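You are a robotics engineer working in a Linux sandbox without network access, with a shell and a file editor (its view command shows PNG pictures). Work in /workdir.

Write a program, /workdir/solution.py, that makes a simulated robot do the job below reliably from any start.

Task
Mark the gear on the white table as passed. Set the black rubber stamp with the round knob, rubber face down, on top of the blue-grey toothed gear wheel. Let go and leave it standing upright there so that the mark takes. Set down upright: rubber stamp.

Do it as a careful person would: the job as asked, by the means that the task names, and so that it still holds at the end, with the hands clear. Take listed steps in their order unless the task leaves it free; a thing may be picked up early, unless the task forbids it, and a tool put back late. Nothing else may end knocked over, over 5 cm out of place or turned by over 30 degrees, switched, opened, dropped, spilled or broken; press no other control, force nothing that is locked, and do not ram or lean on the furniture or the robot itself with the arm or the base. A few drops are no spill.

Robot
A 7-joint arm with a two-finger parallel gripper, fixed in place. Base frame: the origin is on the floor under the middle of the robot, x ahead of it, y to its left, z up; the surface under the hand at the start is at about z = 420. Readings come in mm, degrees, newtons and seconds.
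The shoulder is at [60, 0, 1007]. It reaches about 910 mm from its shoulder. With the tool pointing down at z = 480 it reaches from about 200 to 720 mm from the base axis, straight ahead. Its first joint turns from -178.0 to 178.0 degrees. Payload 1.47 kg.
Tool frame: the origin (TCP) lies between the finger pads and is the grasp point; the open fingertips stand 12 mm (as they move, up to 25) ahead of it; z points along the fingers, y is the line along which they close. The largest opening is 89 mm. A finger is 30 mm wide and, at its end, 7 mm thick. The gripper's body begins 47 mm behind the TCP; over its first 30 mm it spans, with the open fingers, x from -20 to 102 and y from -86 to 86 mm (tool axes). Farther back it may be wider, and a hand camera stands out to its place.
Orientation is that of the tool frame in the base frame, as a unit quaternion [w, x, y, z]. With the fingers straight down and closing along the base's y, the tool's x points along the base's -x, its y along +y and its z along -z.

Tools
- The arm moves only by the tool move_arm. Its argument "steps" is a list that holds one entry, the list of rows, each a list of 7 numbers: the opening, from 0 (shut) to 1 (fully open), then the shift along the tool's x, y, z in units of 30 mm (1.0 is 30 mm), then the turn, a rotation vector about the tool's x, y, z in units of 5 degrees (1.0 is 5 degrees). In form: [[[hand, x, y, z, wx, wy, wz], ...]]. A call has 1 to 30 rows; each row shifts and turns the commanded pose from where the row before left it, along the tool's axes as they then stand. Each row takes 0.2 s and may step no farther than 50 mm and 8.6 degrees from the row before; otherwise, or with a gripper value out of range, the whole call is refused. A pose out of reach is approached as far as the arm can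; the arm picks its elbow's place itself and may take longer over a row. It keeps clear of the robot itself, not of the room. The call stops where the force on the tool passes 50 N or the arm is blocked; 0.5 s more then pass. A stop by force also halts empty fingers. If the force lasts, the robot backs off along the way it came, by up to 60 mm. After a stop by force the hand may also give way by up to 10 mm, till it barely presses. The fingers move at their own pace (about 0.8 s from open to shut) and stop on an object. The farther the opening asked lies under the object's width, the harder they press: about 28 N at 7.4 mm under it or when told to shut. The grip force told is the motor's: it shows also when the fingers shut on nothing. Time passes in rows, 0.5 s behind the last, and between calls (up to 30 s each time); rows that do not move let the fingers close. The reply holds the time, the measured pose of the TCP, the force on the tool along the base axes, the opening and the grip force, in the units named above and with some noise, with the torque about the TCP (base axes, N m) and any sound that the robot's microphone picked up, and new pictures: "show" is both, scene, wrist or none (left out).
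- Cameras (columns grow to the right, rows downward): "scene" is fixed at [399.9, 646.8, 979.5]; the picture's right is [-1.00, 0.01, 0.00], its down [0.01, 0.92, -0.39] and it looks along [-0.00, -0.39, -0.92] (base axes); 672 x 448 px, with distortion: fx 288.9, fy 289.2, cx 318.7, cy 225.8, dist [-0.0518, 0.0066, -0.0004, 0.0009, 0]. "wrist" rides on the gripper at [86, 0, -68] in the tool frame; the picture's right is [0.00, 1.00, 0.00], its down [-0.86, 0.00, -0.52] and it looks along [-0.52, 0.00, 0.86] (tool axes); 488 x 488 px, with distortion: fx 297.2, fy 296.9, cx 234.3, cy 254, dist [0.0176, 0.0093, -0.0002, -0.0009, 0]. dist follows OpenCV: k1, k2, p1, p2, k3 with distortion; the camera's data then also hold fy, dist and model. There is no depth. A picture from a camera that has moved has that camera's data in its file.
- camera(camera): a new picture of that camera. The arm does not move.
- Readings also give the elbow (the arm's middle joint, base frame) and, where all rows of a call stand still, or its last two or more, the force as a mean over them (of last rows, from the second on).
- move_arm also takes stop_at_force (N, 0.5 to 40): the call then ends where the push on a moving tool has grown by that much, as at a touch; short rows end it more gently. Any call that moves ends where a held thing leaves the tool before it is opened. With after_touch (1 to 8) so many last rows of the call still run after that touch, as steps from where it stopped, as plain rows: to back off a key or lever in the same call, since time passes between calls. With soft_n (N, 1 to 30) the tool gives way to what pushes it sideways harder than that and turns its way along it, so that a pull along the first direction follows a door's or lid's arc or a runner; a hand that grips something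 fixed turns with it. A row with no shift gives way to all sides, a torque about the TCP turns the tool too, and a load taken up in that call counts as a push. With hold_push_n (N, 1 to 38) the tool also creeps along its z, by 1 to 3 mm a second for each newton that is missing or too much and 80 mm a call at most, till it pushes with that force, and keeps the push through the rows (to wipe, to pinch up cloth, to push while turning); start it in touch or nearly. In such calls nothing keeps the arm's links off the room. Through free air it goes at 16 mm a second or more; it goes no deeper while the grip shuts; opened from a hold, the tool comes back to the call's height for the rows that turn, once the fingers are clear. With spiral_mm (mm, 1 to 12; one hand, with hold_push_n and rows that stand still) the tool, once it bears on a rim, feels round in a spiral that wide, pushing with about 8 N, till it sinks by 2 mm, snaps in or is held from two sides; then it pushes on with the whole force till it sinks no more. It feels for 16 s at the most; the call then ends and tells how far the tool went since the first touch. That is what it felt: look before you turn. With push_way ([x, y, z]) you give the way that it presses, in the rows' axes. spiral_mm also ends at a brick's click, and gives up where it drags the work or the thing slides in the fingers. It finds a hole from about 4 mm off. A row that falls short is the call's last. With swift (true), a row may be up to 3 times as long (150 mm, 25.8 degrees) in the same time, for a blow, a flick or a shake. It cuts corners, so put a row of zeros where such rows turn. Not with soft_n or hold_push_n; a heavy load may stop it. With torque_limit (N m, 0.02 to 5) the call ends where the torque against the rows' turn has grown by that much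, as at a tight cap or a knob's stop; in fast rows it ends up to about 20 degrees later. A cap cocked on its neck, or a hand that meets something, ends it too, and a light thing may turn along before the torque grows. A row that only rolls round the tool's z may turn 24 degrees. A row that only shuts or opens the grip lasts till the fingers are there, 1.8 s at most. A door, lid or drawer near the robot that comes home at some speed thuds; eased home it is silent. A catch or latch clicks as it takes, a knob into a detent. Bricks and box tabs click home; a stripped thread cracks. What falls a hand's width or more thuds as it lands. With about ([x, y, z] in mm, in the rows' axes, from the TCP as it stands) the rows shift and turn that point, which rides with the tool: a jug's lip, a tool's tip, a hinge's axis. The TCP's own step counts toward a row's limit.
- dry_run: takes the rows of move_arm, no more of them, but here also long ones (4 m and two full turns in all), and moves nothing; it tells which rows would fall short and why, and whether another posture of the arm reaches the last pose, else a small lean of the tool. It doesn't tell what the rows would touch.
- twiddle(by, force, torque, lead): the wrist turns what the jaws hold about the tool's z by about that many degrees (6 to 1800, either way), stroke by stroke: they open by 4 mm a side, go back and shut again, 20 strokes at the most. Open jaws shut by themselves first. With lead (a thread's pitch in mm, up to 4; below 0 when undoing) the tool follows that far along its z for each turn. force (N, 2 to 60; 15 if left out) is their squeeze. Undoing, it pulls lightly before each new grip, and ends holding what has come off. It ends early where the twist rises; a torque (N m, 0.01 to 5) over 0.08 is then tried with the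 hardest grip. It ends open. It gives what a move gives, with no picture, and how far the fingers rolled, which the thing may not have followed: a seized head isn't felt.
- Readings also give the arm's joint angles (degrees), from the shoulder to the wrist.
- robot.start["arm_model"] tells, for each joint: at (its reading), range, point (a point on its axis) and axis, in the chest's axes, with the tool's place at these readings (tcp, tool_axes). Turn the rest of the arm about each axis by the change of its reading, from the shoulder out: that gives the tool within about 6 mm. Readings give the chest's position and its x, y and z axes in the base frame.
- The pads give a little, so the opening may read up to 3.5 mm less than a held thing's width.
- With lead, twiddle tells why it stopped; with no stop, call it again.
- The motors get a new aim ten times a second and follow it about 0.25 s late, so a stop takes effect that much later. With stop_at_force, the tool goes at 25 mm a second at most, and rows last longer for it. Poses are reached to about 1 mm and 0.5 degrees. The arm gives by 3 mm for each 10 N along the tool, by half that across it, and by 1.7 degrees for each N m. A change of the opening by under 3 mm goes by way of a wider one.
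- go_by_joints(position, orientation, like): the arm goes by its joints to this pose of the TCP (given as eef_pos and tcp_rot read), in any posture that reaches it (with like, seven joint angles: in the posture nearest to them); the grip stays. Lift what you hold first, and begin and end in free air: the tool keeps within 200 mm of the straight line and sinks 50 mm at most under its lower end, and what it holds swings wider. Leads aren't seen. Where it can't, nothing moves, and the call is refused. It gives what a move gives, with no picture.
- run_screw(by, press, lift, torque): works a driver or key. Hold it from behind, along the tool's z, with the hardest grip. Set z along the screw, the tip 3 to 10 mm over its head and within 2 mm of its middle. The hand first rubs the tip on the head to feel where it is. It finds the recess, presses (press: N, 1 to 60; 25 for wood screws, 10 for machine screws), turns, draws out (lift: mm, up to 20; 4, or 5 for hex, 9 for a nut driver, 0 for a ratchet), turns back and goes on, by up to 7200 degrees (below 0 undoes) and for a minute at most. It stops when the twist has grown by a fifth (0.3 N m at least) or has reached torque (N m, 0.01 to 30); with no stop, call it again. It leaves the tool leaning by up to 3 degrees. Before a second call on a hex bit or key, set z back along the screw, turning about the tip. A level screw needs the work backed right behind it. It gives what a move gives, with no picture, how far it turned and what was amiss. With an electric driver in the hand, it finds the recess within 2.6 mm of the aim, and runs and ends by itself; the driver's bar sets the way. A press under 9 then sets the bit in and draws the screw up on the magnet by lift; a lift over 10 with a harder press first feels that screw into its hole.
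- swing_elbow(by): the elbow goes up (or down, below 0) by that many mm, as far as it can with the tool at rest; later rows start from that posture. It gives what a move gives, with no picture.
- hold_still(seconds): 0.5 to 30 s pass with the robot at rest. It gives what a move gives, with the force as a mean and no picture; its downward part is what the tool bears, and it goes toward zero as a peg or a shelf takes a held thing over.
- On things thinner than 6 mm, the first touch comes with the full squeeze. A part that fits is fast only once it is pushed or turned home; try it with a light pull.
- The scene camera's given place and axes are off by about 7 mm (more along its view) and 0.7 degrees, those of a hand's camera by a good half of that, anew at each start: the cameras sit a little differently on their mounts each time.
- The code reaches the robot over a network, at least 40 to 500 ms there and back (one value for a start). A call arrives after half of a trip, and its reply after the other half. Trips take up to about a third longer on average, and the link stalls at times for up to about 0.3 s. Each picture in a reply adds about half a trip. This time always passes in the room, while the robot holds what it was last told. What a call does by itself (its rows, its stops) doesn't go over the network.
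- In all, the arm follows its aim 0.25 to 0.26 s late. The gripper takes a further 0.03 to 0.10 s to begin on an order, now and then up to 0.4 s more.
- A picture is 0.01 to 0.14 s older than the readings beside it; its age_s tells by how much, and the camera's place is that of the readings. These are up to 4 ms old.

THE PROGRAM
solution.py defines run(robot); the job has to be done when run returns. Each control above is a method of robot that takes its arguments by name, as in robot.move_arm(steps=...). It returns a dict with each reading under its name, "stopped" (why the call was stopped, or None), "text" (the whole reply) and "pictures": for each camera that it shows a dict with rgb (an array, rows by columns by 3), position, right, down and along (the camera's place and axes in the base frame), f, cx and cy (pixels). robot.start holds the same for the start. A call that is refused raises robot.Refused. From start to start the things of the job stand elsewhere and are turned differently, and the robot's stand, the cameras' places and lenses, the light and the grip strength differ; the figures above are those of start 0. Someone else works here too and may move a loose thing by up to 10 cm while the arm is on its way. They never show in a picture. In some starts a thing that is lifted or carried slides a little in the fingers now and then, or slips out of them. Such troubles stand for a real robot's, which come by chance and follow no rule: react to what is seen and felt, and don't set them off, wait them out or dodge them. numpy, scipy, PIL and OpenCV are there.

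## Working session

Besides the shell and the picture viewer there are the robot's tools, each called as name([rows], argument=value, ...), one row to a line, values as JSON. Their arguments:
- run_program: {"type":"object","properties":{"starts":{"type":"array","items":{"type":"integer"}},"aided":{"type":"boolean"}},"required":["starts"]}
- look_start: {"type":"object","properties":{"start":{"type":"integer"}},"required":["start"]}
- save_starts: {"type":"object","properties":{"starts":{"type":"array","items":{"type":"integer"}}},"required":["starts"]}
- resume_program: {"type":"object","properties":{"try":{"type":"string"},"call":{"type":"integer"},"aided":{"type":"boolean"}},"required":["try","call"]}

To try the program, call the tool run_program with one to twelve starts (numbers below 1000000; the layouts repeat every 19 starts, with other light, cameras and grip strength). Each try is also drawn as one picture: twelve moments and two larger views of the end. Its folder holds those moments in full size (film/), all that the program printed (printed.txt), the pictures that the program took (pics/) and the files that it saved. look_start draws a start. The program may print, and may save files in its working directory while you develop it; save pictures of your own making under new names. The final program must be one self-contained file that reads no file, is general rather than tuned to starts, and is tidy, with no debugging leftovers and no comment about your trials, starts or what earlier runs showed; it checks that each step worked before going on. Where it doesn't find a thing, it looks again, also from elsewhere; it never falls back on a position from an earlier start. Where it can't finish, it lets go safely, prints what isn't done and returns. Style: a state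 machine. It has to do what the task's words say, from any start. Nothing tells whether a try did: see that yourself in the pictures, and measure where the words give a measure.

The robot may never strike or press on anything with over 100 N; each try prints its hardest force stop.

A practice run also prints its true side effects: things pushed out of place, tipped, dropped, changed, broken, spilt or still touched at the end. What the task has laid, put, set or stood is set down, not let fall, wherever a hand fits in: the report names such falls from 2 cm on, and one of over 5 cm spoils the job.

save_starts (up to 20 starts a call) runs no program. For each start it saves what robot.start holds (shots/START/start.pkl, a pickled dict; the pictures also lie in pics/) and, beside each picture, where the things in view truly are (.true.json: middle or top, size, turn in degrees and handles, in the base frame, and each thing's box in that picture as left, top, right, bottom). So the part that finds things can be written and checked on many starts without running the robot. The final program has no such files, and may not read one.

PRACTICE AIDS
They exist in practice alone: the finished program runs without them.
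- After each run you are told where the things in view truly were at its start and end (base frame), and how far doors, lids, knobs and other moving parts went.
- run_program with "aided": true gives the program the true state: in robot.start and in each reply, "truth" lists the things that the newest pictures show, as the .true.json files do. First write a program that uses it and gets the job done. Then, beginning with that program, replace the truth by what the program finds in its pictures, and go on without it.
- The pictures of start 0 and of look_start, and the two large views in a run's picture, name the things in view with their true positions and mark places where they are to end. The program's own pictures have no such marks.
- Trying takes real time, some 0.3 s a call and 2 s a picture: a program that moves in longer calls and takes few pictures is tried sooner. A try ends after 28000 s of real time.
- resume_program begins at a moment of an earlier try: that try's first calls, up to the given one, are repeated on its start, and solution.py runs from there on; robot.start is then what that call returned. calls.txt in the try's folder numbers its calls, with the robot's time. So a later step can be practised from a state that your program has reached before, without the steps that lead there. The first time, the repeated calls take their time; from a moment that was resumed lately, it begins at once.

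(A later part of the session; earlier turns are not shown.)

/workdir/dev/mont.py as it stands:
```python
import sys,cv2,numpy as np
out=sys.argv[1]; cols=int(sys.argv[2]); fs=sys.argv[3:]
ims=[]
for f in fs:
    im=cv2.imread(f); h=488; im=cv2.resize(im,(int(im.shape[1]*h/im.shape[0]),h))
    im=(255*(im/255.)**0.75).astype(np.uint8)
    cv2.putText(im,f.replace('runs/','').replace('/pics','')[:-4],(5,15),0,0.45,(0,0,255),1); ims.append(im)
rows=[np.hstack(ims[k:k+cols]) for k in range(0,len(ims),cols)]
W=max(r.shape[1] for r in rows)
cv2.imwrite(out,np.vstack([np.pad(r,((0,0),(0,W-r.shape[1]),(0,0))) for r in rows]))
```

View /workdir/dev/m.png

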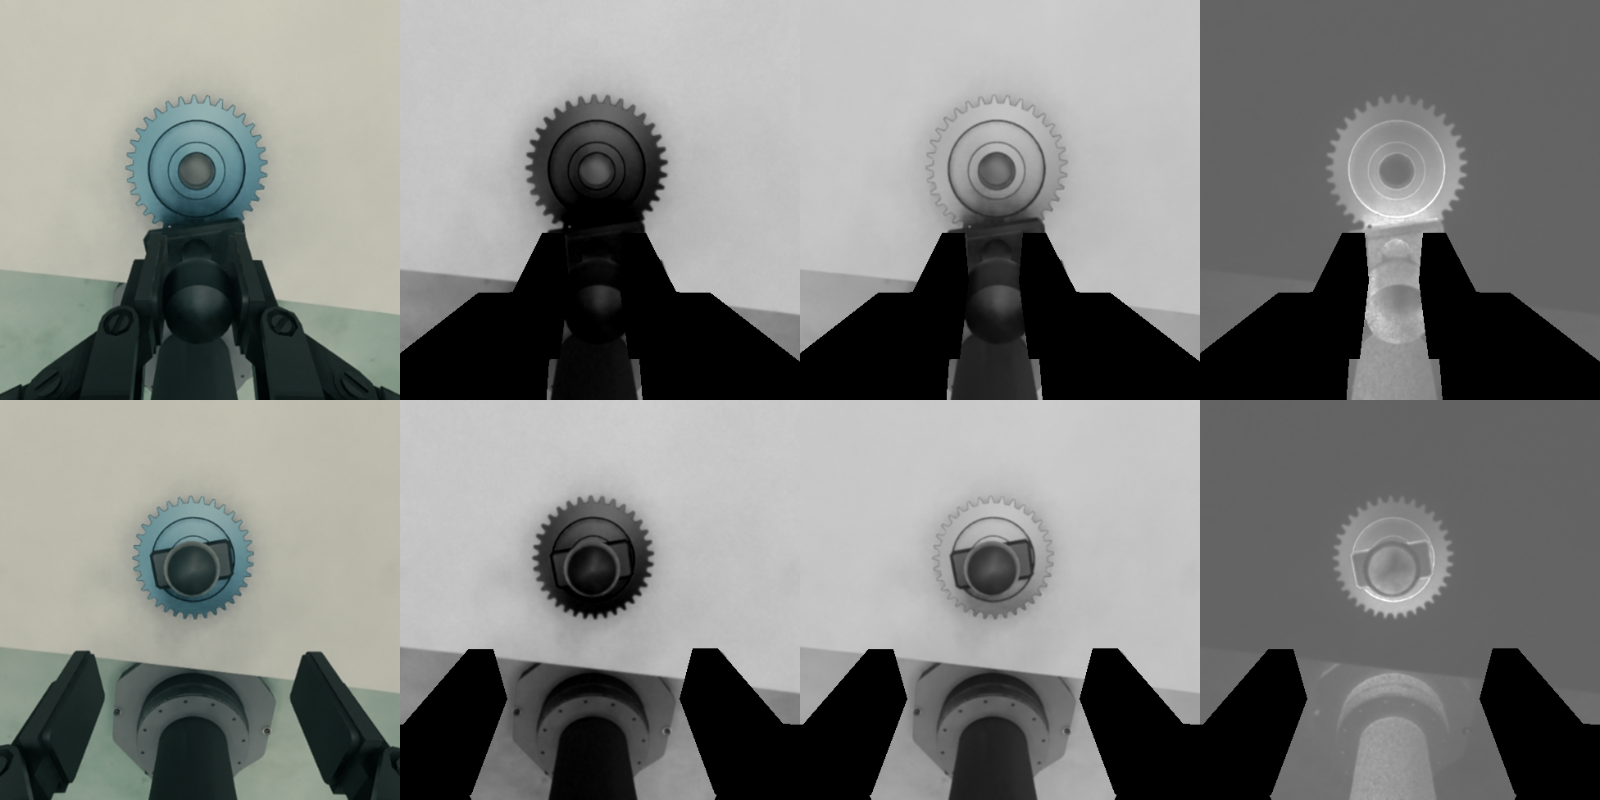

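```bash
cd /workdir && cat src/a_geometry.py && cat src/b_vision.py
```

```text
"""Stand the rubber stamp upright on the hub of the gear wheel.

The stamp and the gear are found by fitting their outlines to camera pictures.
A state machine looks, grips, carries, sets down and checks each step.
Lengths are in mm, angles in degrees, forces in N, places in the base frame.
"""
from dataclasses import dataclass
from typing import Callable

import cv2
import numpy as np
from scipy.spatial.transform import Rotation

TABLE_Z = 420.0                       # rough table height; close views measure it
HUB_HEIGHT = 26.0                     # top of the gear's hub over the table
KNOB = np.array([0.0, 0.0, 60.0])     # middle of the knob, from the middle of the rubber face
BLOCK = np.array([0.0, 0.0, 8.0])     # middle of the block that bears the rubber
KNOB_WIDTH = 31.0
UP = np.array([0.0, 0.0, 1.0])


# ---------------------------------------------------------------- geometry

def turn(vector):
    """Rotation matrix of a rotation vector."""
    return Rotation.from_rotvec(vector, degrees=True).as_matrix()


def turn_vector(matrix):
    return Rotation.from_matrix(matrix).as_rotvec(degrees=True)


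def wrap(angle):
    return (angle + 180.0) % 360.0 - 180.0


def azimuth(point):
    return float(np.degrees(np.arctan2(point[1], point[0])))


def radius(point):
    return float(np.hypot(point[0], point[1]))


def polar(angle, distance, height=0.0):
    return turn(angle * UP) @ [distance, 0.0, height]


def at_height(point, height):
    return np.array([point[0], point[1], height])


@dataclass(frozen=True)
class Pose:
    axes: np.ndarray
    origin: np.ndarray

    def place(self, points):
        return points @ self.axes.T + self.origin

    def __matmul__(self, other):
        return Pose(self.axes @ other.axes, self.place(other.origin))

    def inverse(self):
        return Pose(self.axes.T, -self.axes.T @ self.origin)

    def shifted(self, shift):
        return Pose(self.axes, self.origin + shift)

    def turned(self, vector, pivot):
        rotation = turn(vector)
        return Pose(rotation @ self.axes, rotation @ (self.origin - pivot) + pivot)

    @property
    def tilt(self):
        """Angle between the pose's z and the vertical."""
        return float(np.degrees(np.arccos(np.clip(self.axes[2, 2], -1.0, 1.0))))


# ---------------------------------------------------------------- shapes

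@dataclass(frozen=True)
class Shape:
    """A union of convex parts that shows dark against the table in one channel of a picture."""
    parts: list
    channel: str
    pivot: np.ndarray
    trusted: Callable = lambda points: np.ones(len(points), bool)
    notch: float = 0.0                # notches up to this width are bridged in the outline


def lathe(*rings, sides=24):
    angles = np.linspace(0.0, 2 * np.pi, sides, endpoint=False)
    return np.array([(r * np.cos(a), r * np.sin(a), z) for z, r in rings for a in angles])


def slab(*layers):
    return np.array([(i * x, j * y, z) for z, x, y in layers for i in (-1, 1) for j in (-1, 1)])


def off_label(points):
    """The white label on the block's long side leaves no dark outline."""
    return (np.abs(points[:, 0]) > 26) | (points[:, 2] > 11)


STAMP = Shape(
    parts=[slab((0, 28.5, 12.5), (4.7, 30.7, 11.8), (4.7, 27.5, 15), (13.7, 30.7, 11.8),
                (13.7, 27.5, 15), (14.3, 28.8, 13.1)),
           lathe((13, 7.5), (41, 7.5)),
           lathe((41, 7.8), (50, 12.4), (58, 15.8), (67, 14.6), (72.8, 12.6), (78, 0))],
    channel="light", pivot=KNOB, trusted=off_label)

GEAR = Shape(parts=[lathe((0, 49.7), (22.5, 49.7), sides=48)],
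             channel="warm", pivot=np.zeros(3), notch=9.0)


def open_fingers(opening):
    """The ends of both open fingers, in the tool frame."""
    pad = [(x, -0.4, z) for x in (-13.2, 13.2) for z in (10.4, -22)]
    back = [(15.3, y, z) for y in (1.6, 7.4) for z in (10.8, -22)]
    finger = np.array(pad + back) + [0, opening / 2, 0]
    return Shape(parts=[finger, finger * [1, -1, 1]], channel="light", pivot=np.zeros(3),
                 trusted=lambda p: (p[:, 2] > 2) | ((p[:, 2] > -18) & (p[:, 0] < -13)))


def hand_parts(opening):
    """Convex parts that enclose the fingers and their links, in the tool frame."""
    half, tip = opening / 2, np.interp(opening, [0, 31, 60, 89], [26, 24, 20, 12.5])
    finger = [(x, half + y, tip - z) for x in (-15, 17) for y, z in ((-1.5, 0), (9, 0), (-1.5, 40), (14, 40))]
    link = [(x, y, z) for x in (-15, 19)
            for y, z in ((half + 3, tip - 36), (half + 24, tip - 36), (14, -60), (70, -60))]
    return [np.array(part) * [1, side, 1] for part in (finger, link) for side in (-1, 1)]


# ---------------------------------------------------------------- pictures

class Picture:
    """A camera's picture, scaled so that the white table is about 1 in each channel.

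    doubt is how far the camera may be from its given place; shift corrects that place.
    """

    def __init__(self, shot, doubt, shift=0.0):
        self.doubt = doubt
        self.position = np.asarray(shot["position"], float) + shift
        self.axes = np.array([shot["right"], shot["down"], shot["along"]], float)
        self.focal = np.array([shot["f"], shot.get("fy", shot["f"])])
        self.centre = np.array([shot["cx"], shot["cy"]])
        self.distortion = shot.get("dist", np.zeros(5))
        rgb = cv2.GaussianBlur(np.asarray(shot["rgb"], np.float32), (0, 0), 0.7)
        low, high = np.percentile(rgb[..., 0], [85, 98])
        white = np.median(rgb[(rgb[..., 0] >= low) & (rgb[..., 0] <= high)], axis=0)
        red, green, blue = cv2.split(rgb / np.maximum(white, 1))
        self.channels = {"light": np.maximum(np.maximum(red, green), blue),
                         "warm": np.maximum(2 * red - blue, 0),
                         "blue": (blue + 0.03) / (red + 0.03)}

    def project(self, points):
        local = (points - self.position) @ self.axes.T
        depth = np.maximum(local[..., 2], 1e-3)
        x, y = np.clip(local[..., 0] / depth, -2, 2), np.clip(local[..., 1] / depth, -2, 2)
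        k1, k2, p1, p2, k3 = self.distortion
        r2 = x * x + y * y
        gain = 1 + r2 * (k1 + r2 * (k2 + r2 * k3))
        bent = np.stack([x * gain + 2 * p1 * x * y + p2 * (r2 + 2 * x * x),
                         y * gain + p1 * (r2 + 2 * y * y) + 2 * p2 * x * y], axis=-1)
        return bent * self.focal + self.centre

    def scale(self, point):
        """Pixels per mm at a point."""
        return self.focal[0] / max((point - self.position) @ self.axes[2], 50.0)

    def sample(self, channel, pixels):
        """Values at a 2-D array of pixels; NaN outside the picture."""
        return cv2.remap(self.channels[channel], pixels.astype(np.float32), None, cv2.INTER_LINEAR,
                         borderMode=cv2.BORDER_CONSTANT, borderValue=np.nan)

    def hide(self, parts):
        """Blank what these convex parts cover."""
        covered = np.zeros(self.channels["light"].shape, np.uint8)
        for part in parts:
            cv2.fillConvexPoly(covered, cv2.convexHull(np.round(self.project(part)).astype(np.int32)), 1)
        for channel in self.channels.values():
            channel[covered > 0] = np.nan

    def along_ray(self, point, height):
        """The point at that height on the line of sight through a point."""
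        ray = point - self.position
        return self.position + ray * (height - self.position[2]) / ray[2]


# ---------------------------------------------------------------- outline fitting

@dataclass(frozen=True)
class Fit:
    pose: Pose
    hits: float                       # share of the outline that lies on an edge
    misses: float                     # share that the picture contradicts
    blueness: float                   # blue over red just inside the outline

    @property
    def score(self):
        return self.hits - self.misses


def outline(picture, shape, pose):
    """Points of the shape that lie on its outline, with their pixels and outward normals."""
    spacing = max(2.0 * picture.scale(pose.origin), 1.5)
    hulls = []
    for part in shape.parts:
        pixels = picture.project(pose.place(part))
        order = cv2.convexHull(pixels.astype(np.float32), returnPoints=False)[:, 0]
        sides = np.roll(pixels[order], -1, axis=0) - pixels[order]
        lengths = np.hypot(*sides.T) + 1e-9
        hulls.append((part[order], pixels[order], sides[:, ::-1] * [1, -1] / lengths[:, None], lengths))
    found = []
    for index, (corners, pixels, normals, lengths) in enumerate(hulls):
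        ends = np.cumsum(lengths)
        marks = np.arange(spacing / 2, ends[-1], spacing)
        side = np.searchsorted(ends, marks)
        share = ((ends[side] - marks) / lengths[side])[:, None]
        after = (side + 1) % len(lengths)
        points = corners[side] * share + corners[after] * (1 - share)
        spots = pixels[side] * share + pixels[after] * (1 - share)
        keep = shape.trusted(points)
        for _, other_pixels, other_normals, _ in hulls[:index] + hulls[index + 1:]:
            keep &= (spots @ other_normals.T - (other_pixels * other_normals).sum(1)).max(1) > 0.3
        found.append((points[keep], spots[keep], normals[side][keep]))
    return [np.vstack(column) for column in zip(*found)]


def profiles(picture, shape, pose, pixels, normals, offsets):
    """The shape's channel across the outline, at the given offsets in pixels."""
    across = pixels[:, None] + normals[:, None] * offsets[:, None]
    tangents = normals[:, None, ::-1] * [1, -1] * shape.notch * picture.scale(pose.origin)
    shares = np.linspace(-0.5, 0.5, 7) if shape.notch else [0.0]
    return np.min([picture.sample(shape.channel, across + s * tangents) for s in shares], axis=0)


def find_edges(picture, shape, pose, pixels, normals, reach):
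    """Offset of the best dark-to-light edge on each normal, and whether it is a clear one."""
    offsets = np.arange(-reach - 2.5, reach + 2.75, 0.5)
    values = profiles(picture, shape, pose, pixels, normals, offsets)
    slope = np.nan_to_num(values[:, 6:-2] - values[:, 2:-6])
    offsets = offsets[4:-4]
    best = 1 + np.argmax((slope * (1 - 0.4 * (offsets / reach) ** 2))[:, 1:-1], axis=1)
    rows = np.arange(len(best))
    before, peak, after = (slope[rows, best + k] for k in (-1, 0, 1))
    vertex = 0.5 * (before - after) / np.minimum(before - 2 * peak + after, -1e-6)
    inside, outside = values[rows, best], values[rows, best + 8]
    clear = (outside - inside > 0.08) & (inside < 0.78 * outside)
    return offsets[best] + 0.5 * np.clip(vertex, -1, 1), clear


def judge(picture, shape, pose):
    """How well the picture bears out the shape at this pose."""
    points, pixels, normals = outline(picture, shape, pose)
    if len(points) < 12:
        return Fit(pose, 0.0, 1.0, 0.0)
    scale = picture.scale(pose.place(shape.pivot))
    tolerance = max(1.1 * scale, 1.0) + (0.6 if shape.notch else 0.0)
    offsets, clear = find_edges(picture, shape, pose, pixels, normals, 2.5 * tolerance)
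    hit = clear & (np.abs(offsets) < tolerance)
    inside, outside = profiles(picture, shape, pose, pixels, normals, np.array([-1.0, 2.0]) * tolerance).T
    miss = ~hit & ((inside > 0.6) | (outside > 0.75))
    tint = picture.sample("blue", (pixels - normals * 8 * scale)[:, None])[hit, 0]
    tint = tint[np.isfinite(tint)]
    return Fit(pose, hit.mean(), miss.mean(), float(np.median(tint)) if len(tint) else 0.0)


def refine(picture, shape, guess, play, reaches=(9, 6, 4, 3, 2, 2)):
    """Pull a guessed pose onto the picture's edges.

    play is how far the guess may be off: the shift along and the turn about the base's x, y, z.
    reaches is how far edges are sought in each round, in mm.
    """
    pivot = guess.place(shape.pivot)
    change, pose = np.zeros(6), guess
    stiffness = 1 / (np.square(play) + np.square([picture.doubt] * 3 + [1e-3] * 3))
    for reach in reaches:
        points, pixels, normals = outline(picture, shape, pose)
        if len(points) < 12:
            break
        reach = max(reach * picture.scale(pivot), 2.0)
        offsets, clear = find_edges(picture, shape, pose, pixels, normals, reach)
        places = pose.place(points)
        arms = np.radians(places - pose.place(shape.pivot))
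        motions = [*np.eye(3), *(np.cross(axis, arms) for axis in np.eye(3))]
        level = picture.project(places)
        jacobian = np.stack([((picture.project(places + 0.1 * motion) - level) * normals).sum(1) / 0.1
                             for motion in motions], axis=1)
        step = np.zeros(6)
        for _ in range(3):
            weights = 0.25 * clear / (1 + ((offsets - jacobian @ step) / (0.4 * reach)) ** 2) ** 2
            weighted = jacobian.T * weights
            step = np.linalg.solve(weighted @ jacobian + np.diag(stiffness),
                                   weighted @ offsets - stiffness * change)
        change += step
        pose = guess.turned(change[3:], pivot).shifted(change[:3])
    return judge(picture, shape, pose)


def rough_match(picture, shape, pose):
    """The contrast across a guessed outline after the best small shift, and the shifted pose."""
    points, pixels, normals = outline(picture, shape, pose)
    if len(points) < 12:
        return -1.0, pose
    pivot = pose.place(shape.pivot)
    shifts = np.array([(x, y, 0.0) for x in range(-10, 11, 5) for y in range(-10, 11, 5)])
    moved = pixels[:, None] + picture.project(pivot + shifts) - picture.project(pivot)
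    margin = normals[:, None] * max(3.5 * picture.scale(pivot), 1.5)
    contrast = picture.sample(shape.channel, moved + margin) - picture.sample(shape.channel, moved - margin)
    contrast = np.nan_to_num(contrast).mean(axis=0)
    return contrast.max(), pose.shifted(shifts[contrast.argmax()])


def dark_spots(picture, channel, height, size, count):
    """Places within reach, at that height, where a dark spot of that radius shows on a light ground."""
    cell = size / 4
    line = np.arange(-900, 900, cell)
    grid = np.dstack([*np.meshgrid(line, line), np.full((len(line),) * 2, height)])
    plan = np.nan_to_num(picture.sample(channel, picture.project(grid)), nan=0.6)
    distance = np.hypot(*np.mgrid[-8:9, -8:9])
    disc, ring = distance <= 3, (distance >= 5.5) & (distance <= 8)
    middle, around = (cv2.filter2D(plan, -1, mask / mask.sum()) for mask in (disc, ring))
    contrast = around - middle
    peaks = (contrast == cv2.dilate(contrast, np.ones((5, 5)))) & (contrast > 0.12)
    peaks &= np.abs(np.hypot(grid[..., 0], grid[..., 1]) - 575) < 325
    return grid[peaks][np.argsort(-contrast[peaks])[:count]]


# ---------------------------------------------------------------- finding the things

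GEAR_PLAY = np.array([40.0, 40.0, 4.0, 0.0, 0.0, 0.0])
STAMP_PLAY = np.array([40.0, 40.0, 6.0, 2.0, 2.0, 30.0])


def is_gear(fit):
    return fit.hits > 0.4 and fit.misses < 0.15 and 1.15 < fit.blueness < 3.2


def is_stamp(fit):
    return fit.hits > 0.6 and fit.misses < 0.15 and fit.blueness < 1.9


def best_of(fits, plausible):
    return max(filter(plausible, fits), key=lambda fit: fit.score, default=None)


def find_gear(picture, table, expected=None):
    """The gear's pose (origin under its middle) as a Fit, or None."""
    guesses = [Pose(np.eye(3), at_height(spot, table))
               for spot in dark_spots(picture, GEAR.channel, table + 15, 45, 6)]
    guesses = [rough_match(picture, GEAR, guess)[1] for guess in guesses]
    guesses += [expected] if expected else []
    return best_of([refine(picture, GEAR, guess, GEAR_PLAY) for guess in guesses], is_gear)


def resting_poses(level):
    """The ways in which the stamp can rest on a flat surface: upright, on a long side, on an end."""
    corners = np.vstack(STAMP.parts)
    for lean, span in (([0, 0, 0], 180), ([89, 0, 0], 360), ([0, 107, 0], 360)):
        for heading in range(0, span, 30):
            axes = turn(heading * UP) @ turn(lean)
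            yield Pose(axes, (level - (corners @ axes[2]).min()) * UP)


def find_stamp(picture, table, expected=None):
    """The stamp's pose (origin in the middle of its rubber face) as a Fit, or None."""
    fits = [refine(picture, STAMP, expected, STAMP_PLAY)] if expected else []
    if any(is_stamp(fit) and fit.score > 0.8 for fit in fits):
        return fits[0]
    matches = []
    for spot in dark_spots(picture, STAMP.channel, table + 35, 16, 8):
        for rest in resting_poses(table):
            for anchor in (rest.place(KNOB), rest.place(BLOCK)):
                guess = rest.shifted(picture.along_ray(spot, anchor[2]) - anchor)
                matches.append(rough_match(picture, STAMP, guess))
    matches.sort(key=lambda match: -match[0])
    fits += [refine(picture, STAMP, guess, STAMP_PLAY) for _, guess in matches[:12]]
    return best_of(fits, is_stamp)


def camera_error(shot, tool, opening):
    """How far the wrist camera sits from its given place (tool axes), told by the open fingers."""
    fit = refine(Picture(shot, 0.0), open_fingers(opening), tool, np.array([6.0, 6.0, 6.0, 0.0, 0.0, 0.0]))
    return tool.axes.T @ (tool.origin - fit.pose.origin) if fit.score > 0.8 else None
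```

```bash
cd /workdir && cat solution.py && cat dev/common.py dev/t_scene.py dev/t_close.py && ls runs
```

```text
import numpy as np, pickle
from scipy.spatial.transform import Rotation as Rot
def wrap(a): return (a+180)%360-180
def azimuth(p): return np.degrees(np.arctan2(p[1],p[0]))
def rz(a): return Rot.from_euler('z',a,degrees=True).as_matrix()
FLIP=np.diag([1.,-1,-1])
def attitude(heading,lean=0): return rz(heading)@Rot.from_euler('y',-lean,degrees=True).as_matrix()@FLIP
def split(R):
    x,y,z,w=Rot.from_matrix(R@FLIP).as_quat()
    h=np.degrees(2*np.arctan2(z,w))
    return h,Rot.from_matrix(rz(-h)@R@FLIP).as_rotvec(degrees=True)
class A:
    def __init__(s,robot):
        s.r=robot; s.g=1; s.log=[]; s.take(robot.start,'start'); s.cp,s.cR=s.p,s.R
    def take(s,r,tag):
        q=r['tcp_rot']
        s.last=r; s.p=np.array(r['eef_pos']); s.R=Rot.from_quat([*q[1:],q[0]]).as_matrix(); r['tag']=tag; s.log.append(r)
    def rows(s,p,R,g,step):
        p0,R0=s.cp,s.cR
        a0=azimuth(p0); da=wrap(azimuth(p)-a0); r0,r1=np.hypot(*p0[:2]),np.hypot(*p[:2])
        (h0,t0),(h1,t1)=split(R0),split(R)
        j7=s.last['joint angles'][6]
        u0=wrap(h0-a0+j7)-j7; u1=wrap(h1-a0-da)
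        L=np.linalg.norm([np.radians(da)*max(r0,r1),r1-r0,p[2]-p0[2]])
        n=int(max(1,np.ceil(L/step),np.ceil(np.hypot(u1-u0+da,np.linalg.norm(t1-t0))/8)))
        rows=[]
        for f in np.arange(1,n+1)/n:
            pn=rz(a0+f*da)@[r0+f*(r1-r0),0,s.cp[2]+f*(p[2]-s.cp[2])]
            Rn=rz(a0+f*da+u0+f*(u1-u0))@Rot.from_rotvec(t0+f*(t1-t0),degrees=True).as_matrix()@FLIP
            rows.append([float(x) for x in [g,*(R0.T@(pn-p0)/30),*(Rot.from_matrix(R0.T@Rn).as_rotvec(degrees=True)/5)]])
            p0,R0=pn,Rn
        return rows
    def go(s,p,R=None,g=None,step=35,show='none',tag='',**kw):
        p=np.array(p,float); g=s.g if g is None else g; R=s.cR if R is None else R
        rows=s.rows(p,R,g,step); n=len(rows)
        for k in range(0,n,30):
            r=s.r.move_arm(steps=[rows[k:k+30]],show=show if k+30>=n else 'none',**kw)
            if r['stopped'] or 'out of reach' in r['text']: break
        s.g=g; s.take(r,tag)
        ok=not(r['stopped'] or 'out of reach' in r['text'])
        s.cp,s.cR=(p,R) if ok else (s.p,s.R)
        extra=[l for l in r['text'].split('\n') if l.split(':')[0] not in('clock','eef_pos','tcp_rot','contact_force','ft_torque','grip_width','gripper_force','joint angles','elbow','chest position','chest axes') and not l.startswith('joints allow')]
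        T={t['name']:t for t in r['truth']}; t=T.get('rubber stamp'); ge=T.get('drive gear')
        print(tag,r['clock'],'goal',p.round(0),'err',(s.p-p).round(1),round(np.degrees(Rot.from_matrix(s.R.T@R).magnitude()),1),'w',r['grip_width'],r['gripper_force'],'q',np.round(r['joint angles']).astype(int),
              'ST',t and ((np.array(t['centre'])-s.p).round(1),t['centre'][2],t['yaw'],t['tilt']),'G',ge and ge['centre'],[e[:130] for e in extra],file=LOG)
        return ok
    def T(s,n):
        for r in s.log[::-1]:
            for t in r.get('truth',[]):
                if t['name']==n: return t
def run(robot):
    global LOG
    LOG=open('trace.txt','w')
    a=A(robot)
    for att in range(4):
        ge=np.array(a.T('drive gear')['centre']); st=np.array(a.T('rubber stamp')['centre'])
        if a.T('rubber stamp')['tilt']>20: print('TOPPLED'); a.go([*st[:2],600],attitude(azimuth(st),0),show='both'); break
        lean=float(np.clip((max(np.hypot(*st[:2]),np.hypot(*ge[:2]))-660)/4,0,30))
        at=lambda p: attitude(azimuth(p),lean)
        a.go([*st[:2],620],at(st),show='wrist',tag='stamp')
        st=np.array(a.T('rubber stamp')['centre'])
        a.go([*st[:2],st[2]+75],at(st),show='wrist',tag='stamp')
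        st=np.array(a.T('rubber stamp')['centre'])
        a.go([*st[:2],st[2]+23],at(st),show='wrist',tag='at',step=20)
        a.go(a.cp,g=0,tag='close')
        ok=a.go([*st[:2],527],show='wrist',tag='lift',step=12)
        ge=np.array(a.T('drive gear')['centre']); u=ge[:2]/np.hypot(*ge[:2])
        ok=ok and a.go([*(ge[:2]-u*45),527],at(ge),show='wrist',tag='carry',step=16)
        ge=np.array(a.T('drive gear')['centre'])
        ok=ok and a.go([*(ge[:2]),527],at(ge),show='wrist',tag='over',step=16)
        if ok and a.last['grip_width']>10:
            a.go([*(ge[:2]),498],tag='lower',step=2,stop_at_force=3)
            a.go(a.cp,g=1,show='wrist',tag='open')
            a.go([*a.cp[:2],560],tag='clear',step=20)
            a.go([*(a.cp[:2]-u*50),560],show='both',tag='check',step=20)
            print('placed',att); break
        print('lost',a.last['stopped'],a.last['clock'])
        a.go(a.cp,g=1,tag='open'); a.go([*a.cp[:2],620],tag='up',show='both')
    LOG.close()
    pickle.dump(a.log,open('log.pkl','wb'))
import pickle,glob,json,time,sys
exec(open('/workdir/src/a_geometry.py').read()+open('/workdir/src/b_vision.py').read())
def toolpose(r):
    q=r['tcp_rot']; return Pose(Rotation.from_quat([*q[1:],q[0]]).as_matrix(),np.array(r['eef_pos']))
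def draw(shot,pic,items,z=2,half=100,c=None,text=''):
    uvs=[outline(pic,s,p)[1] for s,p in items]
    if c is None: uv=np.vstack(uvs); c=(uv.min(0)+uv.max(0))/2
    c=np.round(np.array(c,float))
    im=cv2.getRectSubPix(shot['rgb'],(2*half+1,2*half+1),tuple(c.tolist())); im=(255*(im/255.)**.7).astype(np.uint8)
    im=cv2.resize(im,None,fx=z,fy=z,interpolation=cv2.INTER_CUBIC)
    for uv,col in zip(uvs,[(255,0,0),(255,255,0),(0,255,0)]):
        for q in (uv-c+half+.5)*z-.5: cv2.circle(im,tuple(np.round(q).astype(int).tolist()),1,col,-1)
    cv2.putText(im,text,(3,14),0,.45,(255,0,0),1)
    return im
def sheet(ims,cols=4,out='/workdir/dev/m.png'):
    ims=[cv2.resize(i,(400,400)) for i in ims]
    while len(ims)%cols: ims.append(ims[0]*0)
    cv2.imwrite(out,np.vstack([np.hstack(ims[k:k+cols]) for k in range(0,len(ims),cols)])[:,:,::-1])
def fs(f): return 'None' if f is None else f'h{f.hits:.2f} m{f.misses:.2f} b{f.blueness:.2f}'
import numpy; numpy.set_printoptions(suppress=True)
exec(open('/workdir/dev/common.py').read())
ims=[]; t0=time.time(); n=0; st={}
for i in sorted(int(p.split('/')[1]) for p in glob.glob('shots/*')):
    d=pickle.load(open(f'shots/{i}/start.pkl','rb'))
    T={t['name']:t for t in json.load(open(f'shots/{i}/pics/000_scene.true.json'))['things']}
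    for cam in('scene','wrist'):
        n+=1
        if cam=='scene': pic=Picture(d['pictures'][cam],12)
        else:
            tl=toolpose(d); ce=camera_error(d['pictures'][cam],tl,d['grip_width'])
            if ce is None: print(i,'no calib')
            pic=Picture(d['pictures'][cam],0 if ce is not None else 4,tl.axes@ce if ce is not None else 0); pic.hide([tl.place(p) for p in hand_parts(d['grip_width'])])
        for name,fn,S,dz in(('drive gear',find_gear,GEAR,13),('rubber stamp',find_stamp,STAMP,39)):
            f=fn(pic,420); c=np.array(T[name]['centre'])
            e=None if f is None else np.linalg.norm((pic.along_ray(f.pose.place(np.array([0,0,dz])),420+dz)-c)[:2])
            bad=(f is None and cam=='scene') or (f is not None and (e>35 or f.pose.tilt>20))
            if f is not None and not bad: st.setdefault((cam,name),[]).append((e,f.hits,f.misses,f.blueness))
            if bad:
                tp=Pose(turn(T[name]['yaw']*UP),c-[0,0,dz]); g=refine(pic,S,rough_match(pic,S,tp)[1],STAMP_PLAY if dz==39 else GEAR_PLAY)
                print(i,cam,name,fs(f),e and round(e),f and round(f.pose.tilt),'| true',fs(g))
                ims.append(draw(d['pictures'][cam],pic,[(S,(f or g).pose)],z=4,half=50,text=f'{i} {cam} {fs(f)}'))
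print((time.time()-t0)/n)
for k,v in st.items(): print(k,len(v)); print(np.percentile(v,[0,10,50,90,100],axis=0).round(2).T)
if ims: sheet(ims[:20],5)
exec(open('/workdir/dev/common.py').read())
np.set_printoptions(suppress=True,linewidth=200)
cams=pickle.load(open('dev/cams.pkl','rb')); st={}; ims=[]; masks=[]
for f in sorted(glob.glob('runs/00[34]_*/log.pkl')):
    ce=None; ces=[]
    for r in pickle.load(open(f,'rb')):
        if 'wrist' not in r['pictures'] or r['tag']=='start': continue
        shot=r['pictures']['wrist']; tl=toolpose(r); T={t['name']:t for t in r['truth']}
        if r['grip_width']>85:
            c=camera_error(shot,tl,r['grip_width']); ces.append(c)
            if ce is None: ce=c
        if ce is None: continue
        pic=Picture(shot,0,tl.axes@ce); pic.hide([tl.place(p) for p in hand_parts(r['grip_width'])])
        tag=r['tag']; s=T.get('rubber stamp'); g=T.get('drive gear')
        if f.endswith('004_start4/log.pkl') and tag in('at','over','lift','check'):
            im=shot['rgb'].copy(); im[np.isnan(pic.channels['light']),0]=160; masks.append(im)
        if s and tag in('stamp','at','lift','carry','over','open','check','up') and (r['grip_width']>20):
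            tp=Pose(turn(s['yaw']*UP),np.array(s['centre'])-[0,0,39])
            if tag in('stamp','at','up'): fit=find_stamp(pic,420)
            else: fit=refine(pic,STAMP,tp.shifted([2,-2,3]),[5,5,6,5,5,10])
            if fit is None: print(f,tag,'no stamp',fs(refine(pic,STAMP,tp,STAMP_PLAY))); ims.append(draw(shot,pic,[(STAMP,tp)],text=f[5:-8]+tag))
            else:
                st.setdefault(('s',tag),[]).append([*(tl.axes.T@(fit.pose.place(KNOB)-tp.place(KNOB))),np.linalg.norm((fit.pose.origin-tp.origin)[:2]),fit.pose.tilt,fit.hits,fit.misses,fit.blueness])
                if fit.score<.35: ims.append(draw(shot,pic,[(STAMP,fit.pose)],text=f[5:-8]+tag+fs(fit)))
        if g and tag in('gear','carry','over','lower','open','check') and np.linalg.norm(np.array(g['centre'][:2])-r['eef_pos'][:2])<100:
            tp=Pose(np.eye(3),np.array(g['centre'])-[0,0,13]); fit=find_gear(pic,420)
            if fit is None: print(f,tag,'no gear',fs(refine(pic,GEAR,tp,GEAR_PLAY))); ims.append(draw(shot,pic,[(GEAR,tp)],half=120,text=f[5:-8]+tag))
            else: st.setdefault(('g',tag),[]).append([*(tl.axes.T@(fit.pose.origin-tp.origin)),fit.hits,fit.misses,fit.blueness])
    good=[c for c in ces if c is not None]
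    print(f,ce.round(1),cams[f][:3].round(1),np.std(good,0).round(2),len(good),len(ces))
for k,v in st.items(): print(k,len(v)); print(np.percentile(v,[0,50,100],axis=0).round(2))
sheet(masks+ims[:12])
002_start4
003_start0
003_start1
003_start16
003_start5
004_start0
004_start10
004_start11
004_start12
004_start16
004_start2
004_start3
004_start4
004_start6
004_start7
004_start8
004_start9
```

```bash
cd /workdir && ls runs/004_start4/pics runs/004_start4 && cat runs/004_start4/trace.txt | cut -c1-260 && python dev/mont.py dev/m.png 4 runs/004_start4/pics/*wrist.png
```

```text
runs/004_start4:
calls.txt
film
film.png
log.pkl
pics
printed.txt
solution.py
trace.txt

runs/004_start4/pics:
000_scene.json
000_scene.png
000_wrist.json
000_wrist.png
001_wrist.json
001_wrist.png
002_wrist.json
002_wrist.png
004_wrist.json
004_wrist.png
006_wrist.json
006_wrist.png
008_wrist.json
008_wrist.png
009_wrist.json
009_wrist.png
012_wrist.json
012_wrist.png
015_scene.json
015_scene.png
015_wrist.json
015_wrist.png
stamp 4.6 goal [455. 292. 620.] err [ 0.2 -0.7  0.3] 0.2 w 89.1 0.0 q [ 62  50 -22 115  45  24 -28] ST (array([  -0.2,    0.7, -161.3]), 459.0, 28.0, 0) G [400.0, 486.0, 433.0] []
stamp 6.3 goal [455. 292. 534.] err [-0.3 -0.1  0.5] 0.3 w 89.1 0.0 q [ 57  64 -15 106  50  18 -32] ST (array([  0.3,   0.1, -75.5]), 459.0, 28.0, 0) G [400.0, 486.0, 433.0] []
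at 8.0 goal [455. 292. 482.] err [ 1.3 -1.2 -0.8] 0.2 w 89.1 0.1 q [ 54  73 -12  98  51  15 -32] ST (array([ -1.3,   1.2, -22.2]), 459.0, 28.0, 0) G [400.0, 486.0, 433.0] []
close 9.9 goal [455. 292. 482.] err [ 0.7 -1.7 -0.9] 0.2 w 31.1 27.0 q [ 54  72 -12  98  51  15 -32] ST (array([  0.3,   0.7, -22.1]), 459.0, 27.0, 1) G [400.0, 486.0, 433.0] ['mean force: [-0.11, 0.1, -0.09]']
lift 11.6 goal [455. 292. 527.] err [ 0.3 -0.7 -1. ] 0.2 w 31.1 26.4 q [ 56  65 -15 105  51  17 -32] ST (array([ -0.3,   0.7, -23. ]), 503.0, 27.0, 2) G [400.0, 486.0, 433.0] []
carry 15.2 goal [371. 451. 527.] err [ 0.4 -0.2  0. ] 0.1 w 31.1 26.9 q [ 74  70 -17  92  41  25 -22] ST (array([ -0.8,  -0.1, -23. ]), 504.0, 45.0, 2) G [400.0, 486.0, 433.0] []
over 16.8 goal [400. 486. 527.] err [-1.2 -1.2 -0.8] 0.1 w 31.1 27.0 q [ 72  76 -20  79  38  32 -17] ST (array([ -0.8,   0.2, -23.2]), 503.0, 45.0, 2) G [400.0, 486.0, 433.0] []
lower 20.2 goal [400. 486. 498.] err [ 0.1  0.5 10.7] 0.1 w 31.1 27.0 q [ 71  79 -19  76  38  32 -16] ST (array([ -1.1,   0.5, -22.7]), 486.0, 45.0, 2) G [400.0, 486.0, 433.0] ["stopped in row 11: the force on the tool changed by as much as was asked; the comm
open 21.9 goal [400. 486. 509.] err [-0.1  0.  -0.1] 0.0 w 88.8 0.2 q [ 71  79 -19  76  38  32 -16] ST (array([ -1. ,   1.5, -23.6]), 485.0, 44.0, 0) G [400.0, 486.0, 433.0] ['mean force: [-0.07, -0.14, -0.15]']
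clear 23.8 goal [400. 486. 560.] err [-1.9  0.2 -0.9] 0.0 w 88.8 0.1 q [ 73  70 -20  84  36  33 -17] ST (array([  0.8,   1.3, -74.1]), 485.0, 44.0, 0) G [400.0, 486.0, 433.0] []
check 25.3 goal [368. 448. 560.] err [-0.6 -0.1 -0.8] 0.2 w 88.8 0.1 q [ 74  64 -17  98  39  25 -21] ST (array([ 31.3,  40.2, -74.2]), 485.0, 44.0, 0) G [400.0, 486.0, 433.0] []
```

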